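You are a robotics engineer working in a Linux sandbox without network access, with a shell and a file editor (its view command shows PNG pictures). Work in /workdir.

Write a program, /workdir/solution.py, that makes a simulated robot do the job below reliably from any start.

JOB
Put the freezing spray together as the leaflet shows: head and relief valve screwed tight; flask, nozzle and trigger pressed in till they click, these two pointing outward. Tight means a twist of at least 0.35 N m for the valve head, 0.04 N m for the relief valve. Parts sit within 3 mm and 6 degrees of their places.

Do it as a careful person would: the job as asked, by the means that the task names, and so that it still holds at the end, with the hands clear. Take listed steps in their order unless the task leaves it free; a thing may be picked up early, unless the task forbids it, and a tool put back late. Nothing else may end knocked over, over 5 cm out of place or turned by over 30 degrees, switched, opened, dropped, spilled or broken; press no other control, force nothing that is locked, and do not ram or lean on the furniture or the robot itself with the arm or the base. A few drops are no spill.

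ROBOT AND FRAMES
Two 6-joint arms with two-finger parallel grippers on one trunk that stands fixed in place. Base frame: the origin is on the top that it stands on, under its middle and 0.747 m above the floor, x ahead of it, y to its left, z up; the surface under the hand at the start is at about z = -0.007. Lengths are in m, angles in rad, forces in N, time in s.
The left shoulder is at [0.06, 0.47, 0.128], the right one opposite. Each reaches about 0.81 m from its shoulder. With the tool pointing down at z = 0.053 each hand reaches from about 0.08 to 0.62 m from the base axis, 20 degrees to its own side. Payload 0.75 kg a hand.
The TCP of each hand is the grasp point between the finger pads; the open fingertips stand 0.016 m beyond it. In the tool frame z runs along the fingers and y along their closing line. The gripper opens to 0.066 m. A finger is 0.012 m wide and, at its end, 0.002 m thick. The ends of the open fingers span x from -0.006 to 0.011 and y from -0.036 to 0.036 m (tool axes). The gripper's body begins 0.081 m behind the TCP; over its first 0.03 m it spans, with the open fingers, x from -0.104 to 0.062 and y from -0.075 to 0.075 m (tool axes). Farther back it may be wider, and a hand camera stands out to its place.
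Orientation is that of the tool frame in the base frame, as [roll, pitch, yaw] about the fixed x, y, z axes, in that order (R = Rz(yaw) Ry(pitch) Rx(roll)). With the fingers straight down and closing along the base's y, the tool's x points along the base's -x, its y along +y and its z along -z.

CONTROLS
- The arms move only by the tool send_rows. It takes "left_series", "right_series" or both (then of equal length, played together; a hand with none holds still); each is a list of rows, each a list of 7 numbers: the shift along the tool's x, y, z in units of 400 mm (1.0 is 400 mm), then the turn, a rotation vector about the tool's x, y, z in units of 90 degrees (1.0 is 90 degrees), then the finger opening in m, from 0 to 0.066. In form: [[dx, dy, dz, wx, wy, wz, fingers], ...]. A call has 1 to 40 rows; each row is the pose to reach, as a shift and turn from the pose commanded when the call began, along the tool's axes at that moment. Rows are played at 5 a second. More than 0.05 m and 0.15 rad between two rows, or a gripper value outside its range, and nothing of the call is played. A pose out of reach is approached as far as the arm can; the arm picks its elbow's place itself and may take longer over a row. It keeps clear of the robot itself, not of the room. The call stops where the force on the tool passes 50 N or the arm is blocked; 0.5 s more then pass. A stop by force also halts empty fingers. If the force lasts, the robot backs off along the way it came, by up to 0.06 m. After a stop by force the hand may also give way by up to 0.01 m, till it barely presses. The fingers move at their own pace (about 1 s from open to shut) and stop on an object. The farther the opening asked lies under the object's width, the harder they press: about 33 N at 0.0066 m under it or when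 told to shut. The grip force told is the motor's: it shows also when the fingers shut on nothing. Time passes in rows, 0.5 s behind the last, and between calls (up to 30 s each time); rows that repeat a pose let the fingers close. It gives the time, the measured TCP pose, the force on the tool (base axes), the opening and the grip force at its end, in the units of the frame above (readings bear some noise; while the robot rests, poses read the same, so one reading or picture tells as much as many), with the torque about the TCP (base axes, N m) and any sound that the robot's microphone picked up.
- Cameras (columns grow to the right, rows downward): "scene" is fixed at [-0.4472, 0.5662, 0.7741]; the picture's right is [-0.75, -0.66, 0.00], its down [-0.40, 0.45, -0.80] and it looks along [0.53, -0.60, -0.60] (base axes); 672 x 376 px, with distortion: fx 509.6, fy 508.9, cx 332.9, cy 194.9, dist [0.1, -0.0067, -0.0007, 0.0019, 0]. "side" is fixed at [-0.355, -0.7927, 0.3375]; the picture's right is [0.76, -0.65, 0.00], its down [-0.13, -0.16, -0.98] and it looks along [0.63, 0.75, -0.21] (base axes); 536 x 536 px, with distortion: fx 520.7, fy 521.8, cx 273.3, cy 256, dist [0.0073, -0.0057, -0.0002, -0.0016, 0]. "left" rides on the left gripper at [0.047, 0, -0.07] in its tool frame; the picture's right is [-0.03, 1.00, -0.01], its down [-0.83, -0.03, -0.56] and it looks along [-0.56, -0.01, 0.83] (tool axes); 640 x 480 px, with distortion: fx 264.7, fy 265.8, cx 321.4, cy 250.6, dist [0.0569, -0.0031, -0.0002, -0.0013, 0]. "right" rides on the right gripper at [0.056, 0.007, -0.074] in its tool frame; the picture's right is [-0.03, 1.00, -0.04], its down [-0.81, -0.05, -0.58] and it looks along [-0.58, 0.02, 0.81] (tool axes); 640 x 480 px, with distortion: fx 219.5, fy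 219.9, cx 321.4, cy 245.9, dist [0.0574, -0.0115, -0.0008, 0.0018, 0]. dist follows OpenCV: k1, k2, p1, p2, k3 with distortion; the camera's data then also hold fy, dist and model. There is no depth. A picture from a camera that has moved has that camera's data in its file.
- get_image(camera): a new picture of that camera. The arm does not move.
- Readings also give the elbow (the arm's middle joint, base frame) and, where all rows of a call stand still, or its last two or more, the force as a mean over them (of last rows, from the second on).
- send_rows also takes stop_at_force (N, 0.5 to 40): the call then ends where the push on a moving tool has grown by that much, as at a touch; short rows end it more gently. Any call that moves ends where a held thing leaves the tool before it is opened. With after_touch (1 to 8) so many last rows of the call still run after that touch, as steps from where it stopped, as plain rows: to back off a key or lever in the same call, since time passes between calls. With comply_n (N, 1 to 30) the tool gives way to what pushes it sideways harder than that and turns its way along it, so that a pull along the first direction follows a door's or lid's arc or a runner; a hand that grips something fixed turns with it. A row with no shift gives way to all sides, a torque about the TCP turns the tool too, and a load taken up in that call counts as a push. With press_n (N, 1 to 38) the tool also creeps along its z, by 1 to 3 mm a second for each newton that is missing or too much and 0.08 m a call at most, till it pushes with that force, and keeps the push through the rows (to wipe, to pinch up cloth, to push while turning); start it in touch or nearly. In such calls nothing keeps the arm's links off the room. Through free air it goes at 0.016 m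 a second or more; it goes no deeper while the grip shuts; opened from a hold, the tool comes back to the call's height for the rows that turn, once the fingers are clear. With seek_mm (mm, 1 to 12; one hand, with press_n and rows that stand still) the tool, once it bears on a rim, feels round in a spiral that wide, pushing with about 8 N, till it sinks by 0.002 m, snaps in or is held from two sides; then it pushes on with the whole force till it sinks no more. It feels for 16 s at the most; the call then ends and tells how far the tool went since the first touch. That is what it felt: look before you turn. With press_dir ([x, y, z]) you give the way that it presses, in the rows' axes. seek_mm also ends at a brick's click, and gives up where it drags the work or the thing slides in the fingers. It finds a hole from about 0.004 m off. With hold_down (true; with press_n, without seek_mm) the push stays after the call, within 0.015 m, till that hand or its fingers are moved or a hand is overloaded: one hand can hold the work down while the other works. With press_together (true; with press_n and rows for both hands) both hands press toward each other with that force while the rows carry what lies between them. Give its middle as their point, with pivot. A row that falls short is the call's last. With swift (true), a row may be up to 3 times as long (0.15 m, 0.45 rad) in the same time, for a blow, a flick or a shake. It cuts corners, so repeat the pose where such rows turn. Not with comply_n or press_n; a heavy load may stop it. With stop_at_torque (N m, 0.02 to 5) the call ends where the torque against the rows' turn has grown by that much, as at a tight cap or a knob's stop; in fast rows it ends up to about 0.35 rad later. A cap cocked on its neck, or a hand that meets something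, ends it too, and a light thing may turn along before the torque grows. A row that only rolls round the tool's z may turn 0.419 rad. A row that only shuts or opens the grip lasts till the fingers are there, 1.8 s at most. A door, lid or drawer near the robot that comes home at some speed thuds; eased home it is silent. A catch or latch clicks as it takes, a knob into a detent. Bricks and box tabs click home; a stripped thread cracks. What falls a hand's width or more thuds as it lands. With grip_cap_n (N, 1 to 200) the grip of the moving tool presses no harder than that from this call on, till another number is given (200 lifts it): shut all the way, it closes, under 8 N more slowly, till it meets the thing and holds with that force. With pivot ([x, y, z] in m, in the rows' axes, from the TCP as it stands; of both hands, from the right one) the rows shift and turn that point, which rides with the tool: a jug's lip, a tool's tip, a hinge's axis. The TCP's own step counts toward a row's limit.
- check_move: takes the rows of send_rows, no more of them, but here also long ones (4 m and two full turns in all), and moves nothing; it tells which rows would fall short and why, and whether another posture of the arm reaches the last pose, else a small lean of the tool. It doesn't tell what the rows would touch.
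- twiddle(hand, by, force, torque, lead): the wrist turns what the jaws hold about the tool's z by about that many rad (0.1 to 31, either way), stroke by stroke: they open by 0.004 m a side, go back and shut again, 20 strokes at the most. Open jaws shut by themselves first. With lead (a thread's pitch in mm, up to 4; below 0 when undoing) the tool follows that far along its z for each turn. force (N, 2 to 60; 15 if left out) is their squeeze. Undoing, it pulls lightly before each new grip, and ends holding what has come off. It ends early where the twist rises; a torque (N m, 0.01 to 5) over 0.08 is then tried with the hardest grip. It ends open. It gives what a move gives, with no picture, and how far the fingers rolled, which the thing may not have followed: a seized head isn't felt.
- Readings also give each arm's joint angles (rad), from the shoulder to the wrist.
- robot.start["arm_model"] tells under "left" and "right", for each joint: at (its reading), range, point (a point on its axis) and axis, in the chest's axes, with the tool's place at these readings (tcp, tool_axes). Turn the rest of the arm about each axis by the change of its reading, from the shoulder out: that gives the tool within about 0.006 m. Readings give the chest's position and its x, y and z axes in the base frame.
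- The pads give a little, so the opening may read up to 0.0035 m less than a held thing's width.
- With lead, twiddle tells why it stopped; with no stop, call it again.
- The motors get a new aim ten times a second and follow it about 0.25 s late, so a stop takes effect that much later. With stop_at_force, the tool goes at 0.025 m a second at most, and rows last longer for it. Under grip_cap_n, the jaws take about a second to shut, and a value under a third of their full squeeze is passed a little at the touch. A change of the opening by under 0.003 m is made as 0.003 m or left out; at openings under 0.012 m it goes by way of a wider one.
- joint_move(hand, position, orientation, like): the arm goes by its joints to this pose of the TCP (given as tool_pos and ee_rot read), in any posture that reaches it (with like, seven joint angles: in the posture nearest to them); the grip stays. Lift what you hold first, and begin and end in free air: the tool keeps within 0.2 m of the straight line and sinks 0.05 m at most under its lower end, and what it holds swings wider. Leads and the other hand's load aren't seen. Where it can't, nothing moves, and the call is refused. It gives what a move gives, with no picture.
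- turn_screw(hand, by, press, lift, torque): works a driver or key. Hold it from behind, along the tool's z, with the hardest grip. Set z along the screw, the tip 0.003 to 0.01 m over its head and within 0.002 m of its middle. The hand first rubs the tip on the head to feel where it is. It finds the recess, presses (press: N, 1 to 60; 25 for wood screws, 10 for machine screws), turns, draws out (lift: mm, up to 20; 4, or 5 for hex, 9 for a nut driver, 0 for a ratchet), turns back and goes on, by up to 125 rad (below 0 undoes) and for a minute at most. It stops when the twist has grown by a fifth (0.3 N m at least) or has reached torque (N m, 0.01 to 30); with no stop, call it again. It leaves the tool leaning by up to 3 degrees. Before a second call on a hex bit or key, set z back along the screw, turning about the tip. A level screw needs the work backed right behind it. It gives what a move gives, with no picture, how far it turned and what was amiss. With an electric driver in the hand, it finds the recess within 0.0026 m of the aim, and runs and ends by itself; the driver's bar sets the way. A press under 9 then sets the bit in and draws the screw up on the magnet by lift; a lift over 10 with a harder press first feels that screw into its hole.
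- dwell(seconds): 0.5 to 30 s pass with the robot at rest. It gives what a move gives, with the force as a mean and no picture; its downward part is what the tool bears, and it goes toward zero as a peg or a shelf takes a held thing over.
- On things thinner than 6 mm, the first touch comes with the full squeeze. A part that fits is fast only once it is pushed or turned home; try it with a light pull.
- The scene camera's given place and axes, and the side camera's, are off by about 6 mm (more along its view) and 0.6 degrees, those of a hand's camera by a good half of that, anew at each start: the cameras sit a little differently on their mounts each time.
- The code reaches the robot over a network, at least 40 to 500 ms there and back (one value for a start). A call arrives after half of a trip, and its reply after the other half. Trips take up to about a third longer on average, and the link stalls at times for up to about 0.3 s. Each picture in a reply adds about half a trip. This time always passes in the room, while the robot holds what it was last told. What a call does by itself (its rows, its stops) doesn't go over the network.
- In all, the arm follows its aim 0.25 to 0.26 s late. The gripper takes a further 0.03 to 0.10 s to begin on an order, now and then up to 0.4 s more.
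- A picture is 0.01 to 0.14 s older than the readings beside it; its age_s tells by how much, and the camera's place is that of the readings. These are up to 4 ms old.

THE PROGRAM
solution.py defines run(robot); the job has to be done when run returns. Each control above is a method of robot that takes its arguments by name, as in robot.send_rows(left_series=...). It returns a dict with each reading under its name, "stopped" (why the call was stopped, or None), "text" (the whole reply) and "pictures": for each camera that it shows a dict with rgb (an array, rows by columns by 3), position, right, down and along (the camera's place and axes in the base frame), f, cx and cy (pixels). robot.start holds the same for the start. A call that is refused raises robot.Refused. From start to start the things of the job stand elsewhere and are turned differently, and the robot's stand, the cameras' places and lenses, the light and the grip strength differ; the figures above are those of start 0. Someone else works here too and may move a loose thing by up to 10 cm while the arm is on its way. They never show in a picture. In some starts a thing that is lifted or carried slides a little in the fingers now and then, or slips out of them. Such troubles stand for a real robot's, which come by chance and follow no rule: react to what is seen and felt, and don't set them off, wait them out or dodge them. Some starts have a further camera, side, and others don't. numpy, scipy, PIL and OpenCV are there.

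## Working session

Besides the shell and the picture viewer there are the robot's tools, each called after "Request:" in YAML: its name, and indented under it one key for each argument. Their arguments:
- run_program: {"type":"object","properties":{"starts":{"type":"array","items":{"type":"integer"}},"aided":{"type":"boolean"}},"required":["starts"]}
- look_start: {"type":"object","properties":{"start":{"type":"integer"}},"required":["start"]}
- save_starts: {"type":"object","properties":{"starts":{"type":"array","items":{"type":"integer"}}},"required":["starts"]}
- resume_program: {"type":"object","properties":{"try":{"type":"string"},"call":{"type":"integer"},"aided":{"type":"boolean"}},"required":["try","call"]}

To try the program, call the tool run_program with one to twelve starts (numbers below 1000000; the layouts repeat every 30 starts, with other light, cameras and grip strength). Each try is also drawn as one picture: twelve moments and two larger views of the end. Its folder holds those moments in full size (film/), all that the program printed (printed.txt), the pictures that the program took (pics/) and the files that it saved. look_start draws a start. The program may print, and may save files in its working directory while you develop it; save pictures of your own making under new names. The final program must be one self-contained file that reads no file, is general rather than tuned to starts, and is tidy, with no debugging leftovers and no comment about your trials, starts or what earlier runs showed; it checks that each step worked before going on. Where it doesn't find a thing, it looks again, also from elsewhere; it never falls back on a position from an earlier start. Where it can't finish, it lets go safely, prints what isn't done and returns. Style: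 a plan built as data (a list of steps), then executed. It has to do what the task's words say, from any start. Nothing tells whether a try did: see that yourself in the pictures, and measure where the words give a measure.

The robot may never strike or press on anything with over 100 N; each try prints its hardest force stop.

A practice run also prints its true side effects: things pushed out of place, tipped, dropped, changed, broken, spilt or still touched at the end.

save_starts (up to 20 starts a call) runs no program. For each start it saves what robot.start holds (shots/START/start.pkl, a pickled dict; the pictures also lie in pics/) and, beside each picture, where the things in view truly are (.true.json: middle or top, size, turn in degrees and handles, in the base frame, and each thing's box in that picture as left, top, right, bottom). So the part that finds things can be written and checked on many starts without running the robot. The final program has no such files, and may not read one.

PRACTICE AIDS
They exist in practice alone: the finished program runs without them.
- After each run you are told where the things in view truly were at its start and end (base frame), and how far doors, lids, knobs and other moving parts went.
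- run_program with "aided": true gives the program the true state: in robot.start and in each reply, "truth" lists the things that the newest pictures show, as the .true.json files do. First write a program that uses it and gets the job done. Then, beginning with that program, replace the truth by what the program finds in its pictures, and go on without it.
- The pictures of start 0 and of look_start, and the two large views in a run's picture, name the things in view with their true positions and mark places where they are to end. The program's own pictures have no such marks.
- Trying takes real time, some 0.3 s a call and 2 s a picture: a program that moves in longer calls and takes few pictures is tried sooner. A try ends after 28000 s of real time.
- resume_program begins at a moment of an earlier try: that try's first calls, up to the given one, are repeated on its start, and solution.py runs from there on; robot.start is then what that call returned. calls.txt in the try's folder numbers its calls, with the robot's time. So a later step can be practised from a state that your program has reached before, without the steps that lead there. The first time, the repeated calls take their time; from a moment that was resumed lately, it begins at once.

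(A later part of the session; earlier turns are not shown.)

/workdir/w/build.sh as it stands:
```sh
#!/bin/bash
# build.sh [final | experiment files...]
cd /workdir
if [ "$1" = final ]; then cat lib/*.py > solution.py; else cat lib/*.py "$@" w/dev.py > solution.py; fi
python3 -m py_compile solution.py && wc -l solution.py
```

```bash
cd /workdir && cat lib/e_belief.py lib/f_fitting.py lib/g_world.py; cat w/show.sh w/ed.py; w/build.sh
```

```text
# ---------------------------------------------------------------- what is known, and how well

class Belief:
    """A Kalman filter over small corrections to poses, joint readings and the things' size."""

    def __init__(self):
        self.mean, self.cov = np.zeros(0), np.zeros((0, 0))

    def add(self, sigmas):
        slots = len(self.mean) + np.arange(len(sigmas))
        self.mean, self.cov = (np.pad(v, (0, len(sigmas))) for v in (self.mean, self.cov))
        self.loosen(slots, sigmas)
        return slots

    def copy(self):
        return self.mean.copy(), self.cov.copy()

    def restore(self, copy):
        self.mean, self.cov = copy[0].copy(), copy[1].copy()

    def loosen(self, slots, sigmas):
        self.cov[slots, slots] += np.square(sigmas)

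    def fade(self, slots, keep, sigmas):
        """Keep only this share of what is known about some corrections."""
        self.mean[slots] *= keep
        self.cov[slots] *= keep
        self.cov[:, slots] *= keep
        self.loosen(slots, np.sqrt(1 - keep ** 2) * sigmas)

    def update(self, slopes, prior, information, pull):
        gain = self.cov @ slopes.T @ np.linalg.inv(np.eye(len(pull)) + information @ prior)
        self.mean += gain @ pull
        self.cov -= gain @ information @ slopes @ self.cov
        self.cov = (self.cov + self.cov.T) / 2


class Node:
    """An uncertain frame that rides on another one, or on the base frame."""

    def __init__(self, belief, parent=None, nominal=np.eye(4), sigmas=np.zeros(6)):
        self.belief, self.slots = belief, belief.add(sigmas)
        self.parent, self.nominal = parent, nominal

    def put(self, parent, nominal, sigmas):
        self.parent, self.nominal = parent, nominal
        self.belief.fade(self.slots, 0, sigmas)

    def loosen(self, sigmas):
        self.belief.loosen(self.slots, sigmas)

    def tie(self, local, sigmas):
        """Take it as known, to within these sigmas, that the frame lies here on its parent."""
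        slopes, information = self.local_slopes(), np.diag(sigmas ** -2.0)
        self.belief.update(slopes, slopes @ self.belief.cov @ slopes.T, information,
                           information @ twist_between(self.local, local))

    @property
    def local(self):
        return nudged(self.nominal, self.belief.mean[self.slots])

    @property
    def pose(self):
        return self.parent.pose @ self.local if self.parent else self.local

    def local_slopes(self):
        return np.eye(len(self.belief.mean))[self.slots]

    def slopes(self):
        """This frame's twist for each unit of each correction."""
        if not self.parent:
            return self.local_slopes()
        turn = self.parent.pose[:3, :3]
        return (carried(self.parent.slopes(), turn @ self.local[:3, 3])
                + np.kron(np.eye(2), turn) @ self.local_slopes())


JOINTS = [0, 1, 3, 4, 5, 6]


class Linkage:
    """An arm's kinematics as the motors know them."""

    def __init__(self, model, chest):
        self.rest, self.limits, points, axes = (np.array(model[key], float)[JOINTS]
                                                for key in ("at", "range", "point", "axis"))
        self.points, self.axes = points + chest, unit(axes)
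        turn = Rotation.from_matrix(np.transpose(model["tool_axes"])).as_matrix()
        self.tool = frame(np.add(model["tcp"], chest), turn)

    def forward(self, joints):
        """The tool's pose, and its twist for each unit of each joint."""
        pose, points, axes = np.eye(4), [], []
        for point, axis, angle in zip(self.points, self.axes, joints - self.rest):
            points.append(apply(pose, point))
            axes.append(pose[:3, :3] @ axis)
            turn = rot(axis * angle)
            pose = pose @ frame(point - turn @ point, turn)
        pose = pose @ self.tool
        return pose, np.c_[np.cross(axes, pose[:3, 3] - points), axes].T

    def solve(self, goal, joints):
        """The joint angles near the given ones that reach the goal; None if there are none."""
        for _ in range(40):
            pose, slopes = self.forward(joints)
            miss = twist_between(pose, goal)
            if norm(miss) < 1e-6:
                inside = (joints > self.limits[:, 0] + 0.03) & (joints < self.limits[:, 1] - 0.03)
                return joints if inside.all() else None
            step = np.linalg.solve(slopes.T @ slopes + 1e-5 * np.eye(6), slopes.T @ miss)
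            joints = joints + step * min(1, 0.4 / abs(step).max())
        return None


class Tool(Node):
    """Where a hand truly is: its reading, corrected for the errors of the arm."""

    DRIFT = spread(0.7, 0.17)

    def __init__(self, belief, side, start):
        self.side = side
        self.linkage = Linkage(start["arm_model"][side], start["chest position"])
        self.shoulder = self.linkage.points[0]
        mount = Node(belief, None, frame(self.shoulder), spread(8, 0.4))
        super().__init__(belief, mount, sigmas=self.DRIFT)
        self.errors = belief.add([0.03] * 6 + [0.02] * 2)
        self.joints = self.linkage.rest
        self.read(start)

    def read(self, reply):
        joints = np.array(reply[self.side + "_joint angles"])[JOINTS]
        self.belief.fade(self.slots, np.exp(-norm(joints - self.joints)), self.DRIFT)
        self.joints, self.opening = joints, reply[self.side + "_opening"]
        self.stated = frame(reply[self.side + "_tool_pos"],
                            Rotation.from_euler("xyz", reply[self.side + "_ee_rot"]).as_matrix())
        pose, self.jacobian = self.linkage.forward(joints)
        self.rounding = inverse(pose) @ self.stated

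    @staticmethod
    def error_model(jacobian):
        """Each joint is off by a constant; shoulder and elbow also bend with their lever."""
        return np.c_[np.eye(6), np.diag(jacobian[2])[:, 1:3]]

    def true_joints(self):
        return self.joints + self.error_model(self.jacobian) @ self.belief.mean[self.errors]

    @property
    def local(self):
        pose = self.linkage.forward(self.true_joints())[0] @ self.rounding
        return nudged(shifted(pose, -self.shoulder), self.belief.mean[self.slots])

    def local_slopes(self):
        slopes = super().local_slopes()
        jacobian = self.linkage.forward(self.true_joints())[1]
        slopes[:, self.errors] = jacobian @ self.error_model(self.jacobian)
        return slopes

    def joints_for(self, goal):
        """The joint readings at which the hand truly is at the goal; None if out of reach."""
        goal = nudged(inverse(self.parent.pose) @ goal, -self.belief.mean[self.slots])
        ahead = bearing(goal[:3, 3] - 0.2 * goal[:3, 2])
        roll = wrap(ahead - bearing(goal[:3, 1]) + np.pi / 2)
        sense, tilt = self.linkage.axes[0, 2], np.arctan2(norm(goal[:2, 2]), -goal[2, 2])
        guess = np.array([sense * ahead, 0, 1.6 + 0.7 * tilt, 0, 1.5 - 1.7 * tilt, sense * roll])
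        joints = self.linkage.solve(shifted(goal, self.shoulder) @ inverse(self.rounding), guess)
        if joints is None:
            return None
        errors = self.error_model(self.linkage.forward(joints)[1])
        return joints - errors @ self.belief.mean[self.errors]

    def body(self, pose=None, opening=None):
        opening = self.opening if opening is None else opening
        return Body(gripper_shape(round(opening / MM, 1)), self.pose if pose is None else pose)


# ---------------------------------------------------------------- finding a shape in a picture

SCATTER = qmc.Sobol(6, seed=1).random(512)
SCATTER_NORMAL = ndtri(0.005 + 0.99 * SCATTER)


def edge_scores(picture, camera, outline, pivot, twists, level, count=90):
    """How well the outline lies on edges of its colour, for each of many twists about pivot."""
    share = np.cumsum(outline.weights) / outline.weights.sum()
    chosen = np.searchsorted(share, (np.arange(count) + 0.5) / count)
    turns = camera[:3, :3].T @ Rotation.from_rotvec(twists[:, 3:]).as_matrix()
    points = ((outline.points[chosen] - pivot) @ turns.transpose(0, 2, 1)
              + apply(inverse(camera), pivot + twists[:, :3])[:, None])
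    pixels = picture.project(points)
    inside = picture.contains(pixels)
    direction = np.round(bearing(outline.normals[chosen].T) / np.pi * 8) % 8
    pixels[..., 1] += direction * picture.size[1]
    scores = np.zeros(inside.shape)
    for colour in set(outline.colour[chosen]):
        mine = outline.colour[chosen] == colour
        scores[:, mine] = remap(picture.edge_maps(colour)[level], pixels[:, mine] / 2 ** level)
    return (scores * inside).mean(1) / 255


class Fit:
    """Where a picture shows a body, as a twist from where it is expected with some covariance."""

    def __init__(self, picture, camera, body, screens, prior):
        self.picture, self.camera, self.body = picture, camera, body
        self.screens, self.prior = screens, prior
        self.twist = np.zeros(6)
        self.support = self.seen = self.length = 0.0
        if self.hunt():
            self.polish()

    @property
    def pose(self):
        return nudged(self.body.pose, self.twist)

    def outline(self):
        body = Body(self.body.shape, self.pose, self.body.factor / MM)
        outline = Outline(self.picture, self.camera, body, self.screens)
        self.seen, self.length = len(outline.index) / max(outline.whole, 1), outline.lengths.sum()
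        return outline if len(outline.index) >= 10 and self.length > 30 else None

    def hunt(self):
        """Try many twists, and narrow them down on the best."""
        outline = self.outline()
        if not outline:
            return False
        root = np.linalg.cholesky(self.prior)
        slopes = outline.slopes(self.pose) @ root * np.sqrt(2 / len(outline.index))
        _, sway, ways = np.linalg.svd(slopes, full_matrices=False)
        width, place = sway[0] * 1.3, np.zeros(6)
        while width > 1:
            tries = SCATTER_NORMAL * np.minimum(width / (sway + 1e-9), 1.3) @ ways
            level = int(np.clip(np.log2(width) - 0.3, 0, 4))
            scores = edge_scores(self.picture, self.camera, outline, self.pose[:3, 3],
                                 tries @ root.T, level)
            scores *= np.exp(-0.004 * norm(place + tries) ** 2)
            order = np.argsort(-scores)[:8]
            close = norm((tries[order] - tries[order[0]]) @ ways.T * sway) < 1.5 * width
            place = place + tries[order[close]].mean(0)
            self.twist, width = root @ place, width * 0.65
            outline = self.outline()
            if not outline:
                return False
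        return True

    def polish(self):
        """Pull the outline onto the nearest edges, and count how much of it they bear out."""
        for reach in (5, 3.5, 2.5, 2, 2):
            outline = self.outline()
            if not outline:
                return
            offsets, strength = self.picture.edge_offsets(outline.pixels, outline.normals, reach)
            trust = ramp(strength, 1.5, 4) * self.colouring(outline, offsets)
            weights = (trust * np.minimum(1, outline.lengths / 5) * (3 / reach) ** 2
                       / (1 + (2.5 * offsets / reach) ** 2) ** 2)
            slopes = outline.slopes(self.pose)
            self.information = slopes.T @ (slopes * weights[:, None])
            self.pull = slopes.T @ (weights * offsets) + self.information @ self.twist
            self.twist = self.prior @ np.linalg.solve(np.eye(6) + self.information @ self.prior,
                                                      self.pull)
        self.support = np.average(trust * ramp(abs(offsets), 1.6, 0.8), weights=outline.weights)

    def colouring(self, outline, offsets):
        """How well the pixels just inside the edges fit the body's colours."""
        depths = offsets[:, None] - np.array([1, 2, 3])
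        rgb = remap(self.picture.rgb,
                    outline.pixels[:, None] + outline.normals[:, None] * depths[..., None])
        fits = np.zeros(len(offsets))
        for colour in set(outline.colour):
            mine = outline.colour == colour
            fits[mine] = likeness(colour, rgb[mine]).max(1)
        return fits

    @property
    def surprise(self):
        return np.sqrt(self.twist @ np.linalg.solve(self.prior, self.twist))


# ---------------------------------------------------------------- the scene

TRUNK = Body(TRUNK_SHAPE, np.eye(4))


class Thing(Node):
    """A part of the spray, or the stand. It has no parent while its place is unknown."""

    def __init__(self, belief, name):
        super().__init__(belief)
        self.name, self.shape = name, SHAPES[name]
        self.round = name not in ("head", "nozzle", "trigger", "stand")


class Camera(Node):
    """A hand's camera. The dark grey fingers show how it sits, and what colour cast it has."""

    def __init__(self, belief, tool, data):
        picture, hand = Picture(data), tool.body(np.eye(4))
        super().__init__(belief, tool, inverse(tool.stated) @ picture.stated, spread(2.6, 0.2))
        slopes = -carried(self.local_slopes(), -self.local[:3, 3])
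        prior = slopes @ belief.cov @ slopes.T + np.diag(spread(0.15, 0.1) ** 2)
        fit = Fit(picture, self.local, hand, (), prior)
        if fit.support > 0.6:
            belief.update(slopes, prior, fit.information, fit.pull)
        points = np.vstack([(solid.points + solid.points.mean(0)) / 2
                            for solid in hand.shape.solids if solid.colour == "black"])
        rgb = remap(picture.rgb, picture.project(apply(inverse(self.local), hand.world(points))))
        grey = rgb[rgb.sum(1) <= np.percentile(rgb.sum(1), 70)].mean(0) + 1
        self.cast = np.clip(grey / grey.mean(), 0.8, 1.2)


class View:
    """A hand camera's picture with the readings at which it was taken."""

    def __init__(self, camera, reply, data):
        self.camera, self.reply, self.picture = camera, reply, Picture(data, camera.cast)


class World:
    """The places of the things and of the hands, kept up to date from the hands' pictures."""

    SIGHT = 0.42

    def __init__(self, start):
        self.belief = belief = Belief()
        self.size = belief.add([0.04])
        self.table = Node(belief, None, frame(-0.005 * Z))
        self.things = {name: Thing(belief, name) for name in SHAPES}
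        self.tools = {side: Tool(belief, side, start) for side in ("left", "right")}
        self.cameras = {side: Camera(belief, tool, start["pictures"][side])
                        for side, tool in self.tools.items()}

    @property
    def scale(self):
        return 0.97 * np.exp(self.belief.mean[self.size[0]])

    @property
    def mm(self):
        """A millimetre of the shapes, in metres."""
        return self.scale * MM

    def read(self, reply):
        for tool in self.tools.values():
            tool.read(reply)

    def body(self, thing, pose=None):
        return Body(thing.shape, thing.pose if pose is None else pose, self.scale)

    def bodies(self, *but):
        return [self.body(thing) for thing in self.things.values()
                if thing.parent and thing not in but]

    def screens(self, thing):
        return [TRUNK, *(tool.body() for tool in self.tools.values()), *self.bodies(thing)]

    def patch(self, view, camera, body, slack=0.0):
        """The pixels round a body; none if it is out of sight."""
        middle = apply(inverse(camera), body.world(body.shape.middle))
        reach = (view.picture.focal[0] * (body.shape.radius * body.factor + slack) / middle[2]
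                 if middle[2] > 0.01 and norm(middle) < self.SIGHT else 0)
        (left, top), (right, bottom) = (np.clip(view.picture.project(middle) + side, 0, 2000)
                                        .astype(int) for side in (-reach, reach))
        return view.picture.rgb[top:bottom, left:right]

    def fit(self, thing, view):
        """Fit the thing's outline near where it is believed to be; None if it is out of sight."""
        self.read(view.reply)
        camera, body = view.camera, self.body(thing)
        if not self.patch(view, camera.pose, body).size:
            return None
        ray = body.pose[:3, 3] - camera.pose[:3, 3]
        slopes = thing.slopes() - carried(camera.slopes(), ray)
        slopes[:3, self.size[0]] -= ray
        prior = slopes @ self.belief.cov @ slopes.T + self.model_error(body, ray)
        fit = Fit(view.picture, camera.pose, body, self.screens(thing), prior)
        fit.slopes = slopes
        return fit

    @staticmethod
    def model_error(body, ray):
        """What a fit may be off by because the shape and its blurred edges are not quite true."""
        blur = np.hypot(0.1, 0.7 * norm(ray))
        error = np.diag(spread(blur, blur / body.shape.radius / DEG) ** 2)
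        error[:3, :3] += np.outer(ray, ray) * (blur / body.shape.radius) ** 2
        return error

    def observe(self, thing, view, least=0.5):
        """Learn from a view that should show this share of a thing; tell how far it bears it out."""
        fit = self.fit(thing, view)
        if not fit or fit.seen < least or fit.length < 30:
            return 0.0
        if fit.support > 0.5:
            self.belief.update(fit.slopes, fit.prior, fit.information, fit.pull)
        return fit.support - 0.5

    def lead(self, thing, view, places, span):
        """The pose within span of any of the places that a view bears out best, and how well."""
        self.read(view.reply)
        camera, screens = view.camera.pose, self.screens(thing)
        twists, found = (2 * SCATTER[:256] - 1) * span, []
        for place in places:
            body = self.body(thing, place)
            patch = self.patch(view, camera, body, span[0])[::2, ::2]
            if not all(likeness(colour, patch).sum() > 1
                       for colour in set(thing.shape.colours) - {"rough"}):
                continue
            outline = Outline(view.picture, camera, body, screens)
            if len(outline.index) > max(0.5 * outline.whole, 10):
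                scores = edge_scores(view.picture, camera, outline, place[:3, 3], twists, 2)
                found.append((scores.max(), nudged(place, twists[scores.argmax()])))
        prior = np.diag(spread([3, 3, 6], [2, 2, 0.1 if thing.round else 8]) ** 2)
        fits = [Fit(view.picture, camera, self.body(thing, pose), screens, prior)
                for _, pose in sorted(found, key=lambda item: -item[0])[:6]]
        return max([(fit.support * ramp(fit.seen, 0, 0.7), fit.body.pose) for fit in fits],
                   key=lambda item: item[0], default=(0.0, None))

    def search(self, thing, views, parent, places, span, sigmas):
        """Put the thing near the one of the places that all views together bear out best."""
        leads = [self.lead(thing, view, places, span) for view in views]
        before = self.belief.copy()
        best = 0.22, thing.parent, thing.nominal, before
        for i in np.argsort([-score for score, _ in leads])[:4]:
            if leads[i][0] < 0.5 or best[0] > 0.9:
                break
            place = inverse(parent.pose) @ leads[i][1]
            thing.put(parent, place, sigmas)
            order = sorted(range(len(views)), key=lambda j: abs(j - i))
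            merit = sum(self.observe(thing, views[j]) for j in order)
            if merit > best[0]:
                best = merit, parent, place, self.belief.copy()
            self.belief.restore(before)
        _, thing.parent, thing.nominal, belief = best
        self.belief.restore(belief)
        return belief is not before

    def locate(self, thing, views):
        """Search the views for a thing that stands on the table or on the stand."""
        name, stand, level = thing.name, self.things["stand"], self.table.pose[2, 3]
        turn = [0, 0, 0 if thing.round else 16]
        span, sigmas = spread([27, 27, 0], turn), spread([15, 15, 0.3], turn)
        if thing is stand:
            span = spread([22, 22, 0], [0, 0, 8])
            places = [pose @ frame(-np.multiply(RESTS[guide], [1, 1, 0]) * self.mm)
                      for guide in ("ring", "valve") if self.things[guide].parent is self.table
                      for pose in all_turns(frame([*self.things[guide].pose[:2, 3], level]), 24)]
            if stand.parent:
                places += [shifted(stand.pose, [x, y, 0])
                           for x, y in product(np.linspace(-0.08, 0.08, 5), repeat=2)]
        elif name in ("tube", "nozzle", "trigger"):
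            rest = stand.pose @ frame(np.multiply(RESTS[name], self.mm))
            places = all_turns(rest, 1 if thing.round else 12) if stand.parent else []
            sigmas = spread([8, 8, 1], [3, 3, turn[2]])
        else:
            tiles = [frame([x, y, level]) for x in np.arange(-0.08, 0.45, 0.05)
                     for y in np.arange(-0.5, 0.51, 0.05)]
            if name in RESTS:
                tiles, sigmas[2] = [shifted(tile, 0.01 * Z) for tile in tiles], 0.006
            elif stand.parent:
                tiles = [tile for tile in tiles if not self.floor_under(tile)]
            places = [pose for tile in tiles for pose in all_turns(tile, 1 if thing.round else 12)]
        return self.search(thing, views, self.table, places, span, sigmas)

    def floor_under(self, pose, rim=np.zeros((1, 3))):
        """How high the stand's plate or bars lie under a rim of points at a pose, in mm."""
        stand = self.body(self.things["stand"])
        points = stand.local(apply(pose, rim * self.mm)) * [1, 1, 0]
        return max([top for top in (8, 15.9)
                    if stand.shape.blocks(points + (top - 1) * Z, points + (top + 1) * Z).any()],
                   default=0)

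    def relief(self, tool, *but):
        """What stands in a hand's way."""
        robot = [TRUNK]
        for other in self.tools.values():
            robot += [Body(SHOULDER_SHAPE, frame(other.shoulder))] + [other.body()] * (other is not tool)
        return Relief(robot + self.bodies(*but), self.table.pose[2, 3])


class Relief:
    """How high things stand over each spot of the table."""

    CELL, CELLS = 0.002, 700

    def __init__(self, bodies, floor):
        heights = np.full((self.CELLS, self.CELLS), floor, np.float32)
        solids = [body.world(solid.points) for body in bodies for solid in body.shape.solids]
        for points in sorted(solids, key=lambda points: points[:, 2].max()):
            cv2.fillConvexPoly(heights, cv2.convexHull(self.cells(points)), points[:, 2].max())
        self.widened = {0: heights}

    def cells(self, points):
        return np.clip(points[:, :2] / self.CELL + self.CELLS / 2, 0, self.CELLS - 1).astype(np.int32)

    def lack(self, points, margin):
        """How far each point would have to rise to top everything within a margin of it."""
        if margin not in self.widened:
            size = 2 * round(margin / self.CELL) + 1
            disc = cv2.getStructuringElement(cv2.MORPH_ELLIPSE, (size, size))
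            self.widened[margin] = cv2.dilate(self.widened[0], disc)
        column, row = self.cells(points).T
        return self.widened[margin][row, column] - points[:, 2]
#!/bin/bash
# brief log of the newest (or given) run
d=${1:-$(ls -d /workdir/runs/* | tail -1)}
grep -v "^    fit" $d/log.txt | grep -E -v "^  [0-9].* g[0-9.]+( stops so far.*N)?$" | cut -c1-${2:-230}
def ed(p,*pairs):
    p='/workdir/'+p; s=open(p).read()
    for a,b in zip(pairs[::2],pairs[1::2]):
        assert s.count(a)==1,(s.count(a),a)
        s=s.replace(a,b)
    open(p,'w').write(s)
def meth(p,name,new):
    """replace a whole method"""
    import re
    p='/workdir/'+p; s=open(p).read(); assert s.count(f'    def {name}(')==1,name
    i=s.index(f'    def {name}('); m=re.compile(r'\n\n+(?=    [d@#]|[^ \n])').search(s,i); j=m.start()+1 if m else len(s)
    open(p,'w').write(s[:i]+new.strip('\n')+'\n'+s[j:] if new else s[:i]+s[j+1:])
1917 solution.py
```

Request:
run_program:
  starts: [0,1,7]
  aided: true

```text
start 0: the program ran to its end; ended at 139 s after 77 calls; force stops 0; side effects: none; picture: runs/031_start0/film.png
truly, at the start (base frame, m): spray foot middle [0.134, -0.01, 0.006], turned -97.0 degrees; insulating sleeve middle [0.205, 0.312, 0.031], turned -121.0 degrees; seal ring middle [0.104, -0.141, 0.011]; dip tube middle [0.171, -0.178, 0.057], turned -103.0 degrees; spray flask middle [0.213, 0.189, 0.056], turned -133.0 degrees; valve head middle [0.148, 0.131, 0.018], turned -88.0 degrees; relief valve middle [0.07, -0.227, 0.017], turned -145.0 degrees; spray nozzle middle [0.074, -0.296, 0.041], turned -100.0 degrees; spray trigger middle [0.15, -0.296, 0.037], turned 80.0 degrees; drying beads tub middle [0.449, -0.695, 0.038], turned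 -134.0 degrees; spray parts stand middle [0.123, -0.22, 0.045], turned -100.0 degrees
truly, at the end (base frame, m): spray foot middle [0.134, -0.01, 0.006], turned -97.0 degrees; insulating sleeve middle [0.205, 0.312, 0.031], turned -121.0 degrees; seal ring middle [0.104, -0.141, 0.011]; dip tube middle [0.171, -0.178, 0.057], turned -103.0 degrees; spray flask middle [0.214, 0.189, 0.056], turned -135.0 degrees; valve head middle [0.148, 0.131, 0.018], turned -88.0 degrees; relief valve middle [0.07, -0.227, 0.017], turned -145.0 degrees; spray nozzle middle [0.074, -0.296, 0.041], turned -100.0 degrees; spray trigger middle [0.15, -0.296, 0.037], turned 80.0 degrees; spray parts stand middle [0.123, -0.22, 0.045], turned -100.0 degrees
Setback (press the flask into the foot): the flask does not show in the fingers
Setback (press the flask into the foot): the flask does not show in the fingers
Setback (press the flask into the foot): the flask does not show in the fingers
Setback (press the flask into the foot): the flask does not show in the fingers
Not done: press the flask into the foot; slide the sleeve over the flask; lay the seal ring round the neck; hang the dip tube into the flask; set the valve head on the neck; hold the spray steady; screw the valve head tight; turn the pegs clear of the holding hand; screw the relief valve on tight; press the trigger on, pointing outward; press the nozzle on, pointing outward; check that the valve head is still tight; clear the hands and check the spray
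78 calls, 185 s, cpu 41 s

start 1: the program ran to its end; ended at 246 s after 146 calls; force stops 0; side effects: none; picture: runs/031_start1/film.png
truly, at the start (base frame, m): spray foot middle [0.159, 0.143, 0.011], turned -103.0 degrees; insulating sleeve middle [0.232, 0.305, 0.034], turned -83.0 degrees; seal ring middle [0.138, -0.112, 0.015]; dip tube middle [0.205, -0.143, 0.061], turned 33.0 degrees; spray flask middle [0.318, 0.161, 0.06], turned -113.0 degrees; valve head middle [0.161, 0.309, 0.022], turned -108.0 degrees; relief valve middle [0.134, -0.172, 0.021], turned 35.0 degrees; spray nozzle middle [0.115, -0.262, 0.045], turned -98.0 degrees; spray trigger middle [0.189, -0.259, 0.041], turned 82.0 degrees; leaflet middle [0.47, 0.034, 0.128], turned -98.0 degrees; spray parts stand middle [0.16, -0.186, 0.048], turned -98.0 degrees; drying beads tub middle [0.427, -0.572, 0.035], turned -159.0 degrees
truly, at the end (base frame, m): spray foot middle [0.179, 0.316, 0.021], turned -175.0 degrees; insulating sleeve middle [0.307, 0.21, 0.034], turned -55.0 degrees; seal ring middle [0.138, -0.112, 0.015]; dip tube middle [0.205, -0.143, 0.061], turned 33.0 degrees; spray flask middle [0.318, 0.161, 0.06], turned -113.0 degrees; valve head middle [0.162, 0.261, 0.022], turned -119.0 degrees; relief valve middle [0.134, -0.172, 0.021], turned 35.0 degrees; spray nozzle middle [0.115, -0.262, 0.045], turned -98.0 degrees; spray trigger middle [0.189, -0.259, 0.041], turned 82.0 degrees; spray parts stand middle [0.16, -0.186, 0.048], turned -98.0 degrees; drying beads tub middle [0.427, -0.572, 0.035], turned -159.0 degrees
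Setback (stand the foot where both hands reach it): the fingers missed the foot
Setback (stand the foot where both hands reach it): the foot is not where it was
Setback (stand the foot where both hands reach it): not found: foot
Setback (stand the foot where both hands reach it): not found: foot
Not done: stand the foot where both hands reach it; press the flask into the foot; slide the sleeve over the flask; lay the seal ring round the neck; hang the dip tube into the flask; set the valve head on the neck; hold the spray steady; screw the valve head tight; turn the pegs clear of the holding hand; screw the relief valve on tight; press the trigger on, pointing outward; press the nozzle on, pointing outward; check that the valve head is still tight; clear the hands and check the spray
147 calls, 277 s, cpu 63 s

start 7: the program ran to its end; ended at 320 s after 197 calls; force stops 0; side effects: none; picture: runs/031_start7/film.png
truly, at the start (base frame, m): spray foot middle [0.154, -0.103, 0.009], turned 90.0 degrees; insulating sleeve middle [0.202, -0.357, 0.032], turned 133.0 degrees; seal ring middle [0.165, 0.04, 0.013]; dip tube middle [0.094, 0.063, 0.057], turned 171.0 degrees; spray flask middle [0.108, -0.245, 0.056], turned 113.0 degrees; valve head middle [0.216, -0.256, 0.019], turned 126.0 degrees; relief valve middle [0.146, 0.087, 0.019], turned -108.0 degrees; spray nozzle middle [0.159, 0.19, 0.042], turned 92.0 degrees; spray trigger middle [0.091, 0.188, 0.036], turned -86.0 degrees; spray parts stand middle [0.13, 0.111, 0.045], turned 92.0 degrees
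truly, at the end (base frame, m): spray foot middle [0.154, -0.103, 0.009], turned 90.0 degrees; insulating sleeve middle [0.202, -0.357, 0.032], turned 133.0 degrees; seal ring middle [0.165, 0.04, 0.013]; dip tube middle [0.094, 0.063, 0.057], turned 171.0 degrees; spray flask middle [0.108, -0.245, 0.056], turned 113.0 degrees; valve head middle [0.216, -0.256, 0.019], turned 126.0 degrees; relief valve middle [0.146, 0.087, 0.019], turned -108.0 degrees; spray nozzle middle [0.159, 0.19, 0.042], turned 92.0 degrees; spray trigger middle [0.091, 0.188, 0.036], turned -86.0 degrees; spray parts stand middle [0.13, 0.111, 0.045], turned 92.0 degrees
Setback (find the parts): not found: nozzle
Setback (find the parts): not found: nozzle
Setback (find the parts): not found: nozzle
Setback (find the parts): not found: nozzle
Not done: find the parts; stand the foot where both hands reach it; press the flask into the foot; slide the sleeve over the flask; lay the seal ring round the neck; hang the dip tube into the flask; set the valve head on the neck; hold the spray steady; screw the valve head tight; turn the pegs clear of the holding hand; screw the relief valve on tight; press the trigger on, pointing outward; press the nozzle on, pointing outward; check that the valve head is still tight; clear the hands and check the spray
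198 calls, 322 s, cpu 53 s
```

```bash
cd /workdir && cut -c1-220 runs/031_start0/log.txt | head -80; ls runs/031_start0 runs/031_start0/pics
```

```text
== 0 survey call 0 real 0 k 0.970
  1 t1.0 joint_movel {position: [0.395, 0.47, 0.261], orientation: [3.139, 0.008, 3.14], like: [0.0, -0.08, 0.0, 1.555, -0.003, 1.66, -0.003]} [395.8 471.1 254.4] F [-0.8, 1.4, -0.3] T [-0.09, 0.26, -0.05] op66.0 g0.1
  2 t6.3  {left: 23} [180.  380.4 220. ] F [7.5, -3.8, 7.9] T [0.25, 0.19, 0.05] op66.0 g0.0
  3 t7.1 joint_mover {position: [0.358, -0.428, 0.264], orientation: [-3.141, 0.009, -3.141], like: [0.143, -0.192, 0.0, 1.664, -0.002, 1.662, 0.141]} [ 358.7 -427.2  258.7] F [-1.5, -0.1, -3.0] T [0.13, -0.43, 0.02] op6
  4 t12.2  {right: 22} [ 179.7 -380.1  219.3] F [8.1, 3.6, 7.3] T [-0.29, 0.26, -0.05] op66.0 g0.1
  5 t14.0  {left: 6} [180.  380.4 220. ] F [-0.5, 2.4, -0.4] T [-0.11, -0.08, -0.08] op66.0 g0.1
  7 t16.1  {left: 6} [179.9 281.2 217.3] F [-4.5, 9.1, -6.0] T [0.32, 0.28, -0.05] op66.0 g0.0
  9 t18.1  {left: 6} [181.2 179.8 218.6] F [-3.8, 12.1, -7.9] T [-0.05, 0.03, -0.06] op66.0 g0.1
  11 t20.1  {left: 6} [182.1  79.3 218.9] F [-2.1, 10.9, -2.4] T [0.41, 0.12, -0.02] op66.0 g0.1
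  13 t23.8  {left: 14} [179.6 381.1 219. ] F [7.3, -7.3, 6.4] T [-0.21, -0.27, 0.07] op66.0 g0.1
  14 t25.6  {right: 6} [ 179.6 -380.2  219.5] F [5.1, 7.2, 2.4] T [0.02, -0.13, -0.08] op66.0 g0.0
  16 t27.7  {right: 6} [ 180.7 -280.6  219.9] F [-3.8, -9.5, -5.3] T [-0.4, 0.15, 0.04] op66.0 g0.0
  18 t29.7  {right: 6} [ 178.6 -181.4  219.5] F [-3.7, -11.8, -4.8] T [-0.27, 0.1, 0.05] op66.0 g0.0
  20 t31.7  {right: 6} [178.4 -82.4 220.5] F [-3.7, -16.0, -7.7] T [0.31, -0.21, 0.05] op66.0 g0.1
search foot 8 True [140.4 -16.2  -5. ] 0 <foot [0.134, -0.01, 0.006] y-97.0 t0 z[-0.007, 0.019]>
search ring 8 True [ 107.9 -144.8    9.8] 0 <ring [0.104, -0.141, 0.011] yNone tNone z0.013>
search valve 8 True [  75.1 -229.7    2.1] 0 <valve [0.07, -0.227, 0.017] y-145.0 t0 z[0.001, 0.032]>
search stand 8 True [ 128.7 -222.5   -5.1] -100 <stand [0.123, -0.22, 0.045] y-100.0 t0 z[-0.007, 0.097]>
search head 8 True [152.4 126.   -5. ] -88 <head [0.148, 0.131, 0.018] y-88.0 t0 z[-0.007, 0.042]>
search tube 8 True [ 176.8 -180.5    6.8] -100 <tube [0.171, -0.178, 0.057] y-103.0 t0 z[0.005, 0.11]>
search nozzle 8 True [  85.6 -271.3   24.5] -100 <nozzle [0.074, -0.296, 0.041] y-100.0 t0 z[0.023, 0.06]>
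search trigger 8 True [ 160.1 -282.2   51.8] -100 <trigger [0.15, -0.296, 0.037] y80.0 t0 z[0.001, 0.073]>
search sleeve 8 True [207.6 308.9  -5. ] 0 <sleeve [0.205, 0.312, 0.031] y-121.0 t0 z[-0.007, 0.068]>
search flask 8 True [216.9 186.6  -5. ] 0 <flask [0.213, 0.189, 0.056] y-133.0 t0 z[-0.007, 0.12]>
== 1 set_foot call 21 real 82 k 0.990
  22 t65.3  {right: 14} [ 171.5 -385.4  214.7] F [6.4, 7.3, 4.2] T [0.26, -0.3, -0.04] op66.0 g0.1
== 2 mount flask call 22 real 101 k 0.990
  23 t68.3  {left: 10} [211.9 186.7 190. ] F [-6.1, 12.3, -4.7] T [0.33, 0.24, -0.05] op66.0 g0.1
    fit 24l foot sup0.93 seen1.00 len421 m0.4 [-0.1 -0.3 -0.7  0.1 -0.  -0. ]
    fit 24l head sup0.89 seen1.00 len350 m0.8 [ 0.3 -0.1 -0.4  0.2 -0.1  0.2]
    fit 24l flask sup0.73 seen1.00 len497 m1.2 [ 0.5 -0.8 -0.5 -0.3  0.1 -0. ]
  25 t70.2  {left: 4} [213.7 185.3 149.5] F [0.5, -2.9, 6.9] T [0.28, 0.29, 0.07] op48.8 g0.0
    fit 26l flask sup0.68 seen1.00 len611 m0.9 [-0.1 -0.4 -0.4 -0.1  0.1  0. ]
  27 t71.8  {left: 3} [214.1 184.9 141.8] F [0.6, -2.0, 6.6] T [0.36, 0.24, 0.01] op48.8 g0.0
  28 t72.8  {left: 2} [213.8 186.4 141.8] F [-3.7, 4.4, -2.5] T [-0.34, -0.2, 0.03] op48.8 g0.2
  29 t74.4  {left: 5} [213.4 188.  118.3] F [0.8, -1.9, 7.2] T [0.3, 0.2, 0.04] op48.8 g0.0
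    fit 30l flask sup0.56 seen1.00 len746 m0.9 [ 0.2  0.1 -0.4 -0.1 -0.  -0. ]
  31 t75.7  {left: 2} [214.2 186.7 116.7] F [-0.4, 1.5, 5.0] T [0.31, 0.26, 0.06] op48.8 g0.0
  32 t77.2  {left: 4} [214.4 186.8 116.7] F [0.3, 0.7, 0.7] T [-0.34, -0.01, 0.0] op32.4 g32.8
    fit 33l flask sup0.41 seen0.85 len629 m2.1 [ 0.  -0.4 -2.5  1.8 -0.1 -0. ]
  34 t79.3  {left: 6} [214.1 186.9 137. ] F [0.1, -0.5, -11.2] T [-0.4, -0.16, 0.04] op32.4 g33.0
    fit 35l flask sup0.47 seen0.85 len628 m1.9 [-0.  -0.4 -2.7  1.9 -0.1 -0. ]
    fit 35l flask sup0.53 seen0.93 len700 m0.1 [ 0.1 -0.4  0.5 -0.1 -0.   0. ]
in hand flask swing -0 [-0.1 -0.   0.3] [0.4 0. ] op -1.0
  36 t83.3  {left: 15} [196.6   8.8 154.9] F [-2.1, 9.8, -2.7] T [0.34, 0.2, -0.01] op32.4 g33.5
    fit 37l flask sup0.41 seen0.92 len700 m0.5 [-0.   0.3  0.3  0.2 -0.  -0. ]
    fit 37l flask sup0.41 seen0.85 len625 m0.7 [ 0.1  0.1 -3.1  2.  -0.2 -0. ]
true flask[-29.3  57.9  30. ]y-38t0
## Setback (press the flask into the foot): the flask does not show in the fingers
== None recover call 37 real 122 k 0.991
  38 t84.6 joint_movel {position: [0.197, 0.008, 0.167], orientation: [3.127, 0.016, 1.512], like: [1.285, 0.427, 0.0, 1.175, -0.009, 1.52, -0.345]} [196.6   9.2 154.9] F [-4.5, 14.2, -8.9] T [-0.43, -0.04, 0.0] op32.4 g
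  39 t86.4  {left: 6} [197.3   8.2 162.7] F [-4.2, 14.5, -10.8] T [-0.4, -0.14, -0.02] op32.4 g33.4
  40 t87.3 joint_mover {position: [0.172, -0.386, 0.216], orientation: [3.096, -0.015, -1.603], like: [0.623, -0.709, 0.0, 2.211, 0.016, 1.686, -0.915]} [ 171.4 -385.6  214.6] F [3.8, 3.6, 5.7] T [-0.15, 0.26, 0.01] op66
  41 t88.7  {right: 4, grip_cap_n: 200} [ 171.4 -385.6  214.6] F [3.7, 3.5, 6.1] T [-0.13, 0.26, -0.01] op66.0 g0.1
  42 t90.5  {right: 6} [ 171.3 -386.6  223.7] F [-5.8, -3.8, -7.1] T [0.24, -0.31, -0.02] op66.0 g0.0
== 2 mount flask call 42 real 130 k 0.991
  43 t92.4  {left: 6} [196.1   7.5 153.8] F [6.9, -22.8, 4.6] T [0.43, 0.03, 0.01] op32.4 g32.9
    fit 44l flask sup0.43 seen0.86 len636 m0.5 [ 0.1  0.2 -2.5  1.8 -0.3 -0. ]
    fit 44l flask sup0.46 seen0.86 len635 m0.5 [ 0.1  0.2 -3.1  2.  -0.2 -0. ]
true flask[-27.3  58.1  29. ]y-38t0
## Setback (press the flask into the foot): the flask does not show in the fingers
== None recover call 44 real 133 k 0.991
  45 t93.7 joint_movel {position: [0.196, 0.006, 0.166], orientation: [3.127, 0.022, 1.51], like: [1.287, 0.427, 0.0, 1.179, -0.007, 1.511, -0.345]} [195.7   7.3 153.7] F [1.0, -2.9, -0.6] T [0.28, -0.05, 0.0] op32.4 g32
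  46 t95.5  {left: 6} [196.1   7.1 160.3] F [-4.0, 11.6, -9.5] T [-0.41, -0.15, 0.04] op32.4 g32.8
  47 t96.4 joint_mover {position: [0.171, -0.387, 0.225], orientation: [3.092, -0.017, -1.603], like: [0.621, -0.707, 0.0, 2.18, 0.016, 1.719, -0.916]} [ 171.4 -386.6  223.6] F [1.2, 0.9, 2.1] T [0.12, -0.1, -0.01] op66.
  48 t97.8  {right: 4, grip_cap_n: 200} [ 171.4 -386.6  223.6] F [2.1, 0.7, 2.5] T [0.13, -0.12, -0.01] op66.0 g0.1
  49 t99.6  {right: 6} [ 171.  -386.8  231.9] F [-6.5, -5.5, -9.2] T [0.29, -0.27, 0.01] op66.0 g0.1
== 2 mount flask call 49 real 140 k 0.991
  50 t101.5  {left: 6} [195.8   8.4 153.2] F [6.6, -23.9, 3.3] T [0.37, 0.2, -0.02] op32.4 g33.5
    fit 51l flask sup0.41 seen0.86 len638 m0.3 [ 0.   0.3 -1.9  1.5 -0.3 -0. ]
    fit 51l flask sup0.45 seen0.86 len635 m0.4 [ 0.1  0.2 -3.1  2.  -0.2 -0. ]
true flask[-28.2  57.   28. ]y-38t0
## Setback (press the flask into the foot): the flask does not show in the fingers
== None recover call 51 real 144 k 0.991
  52 t102.8 joint_movel {position: [0.196, 0.007, 0.166], orientation: [3.129, 0.016, 1.51], like: [1.287, 0.427, 0.0, 1.181, -0.007, 1.515, -0.345]} [196.1   8.4 153.2] F [-0.8, 6.2, -5.3] T [-0.41, -0.04, -0.02] op32.4
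  53 t104.7  {left: 6} [196.4   8.2 160.5] F [-3.5, 11.1, -10.5] T [-0.38, -0.18, 0.01] op32.4 g33.0
  54 t105.5 joint_mover {position: [0.171, -0.387, 0.233], orientation: [3.09, -0.019, -1.603], like: [0.621, -0.702, 0.0, 2.15, 0.016, 1.747, -0.916]} [ 171.  -386.9  231.8] F [1.8, 0.3, 2.5] T [0.08, -0.05, 0.02] op66.
  55 t106.9  {right: 4, grip_cap_n: 200} [ 171.  -386.9  231.8] F [2.1, 1.0, 2.1] T [0.06, -0.03, 0.0] op66.0 g0.1
  56 t108.8  {right: 6} [ 170.6 -387.3  239.5] F [-5.8, -4.8, -8.5] T [0.24, -0.33, 0.02] op66.0 g0.1
== 2 mount flask call 56 real 152 k 0.991
runs/031_start0:
calls.txt
ck_0.pkl
ck_1.pkl
ck_2.pkl
film
film.png
fits0.jpg
log.pkl
log.txt
pics
printed.txt
solution.py
start.pkl

runs/031_start0/pics:
000_left.json
000_left.png
000_right.json
000_right.png
000_scene.json
000_scene.png
000_side.json
000_side.png
008_left.json
008_left.png
010_left.json
010_left.png
013_left.json
013_left.png
015_left.json
015_left.png
019_right.json
019_right.png
021_right.json
021_right.png
024_right.json
024_right.png
026_right.json
026_right.png
030_left.json
030_left.png
032_left.json
032_left.png
037_left.json
037_left.png
041_left.json
041_left.png
043_left.json
043_left.png
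046_left.json
046_left.png
054_left.json
054_left.png
063_left.json
063_left.png
071_left.json
071_left.png
```

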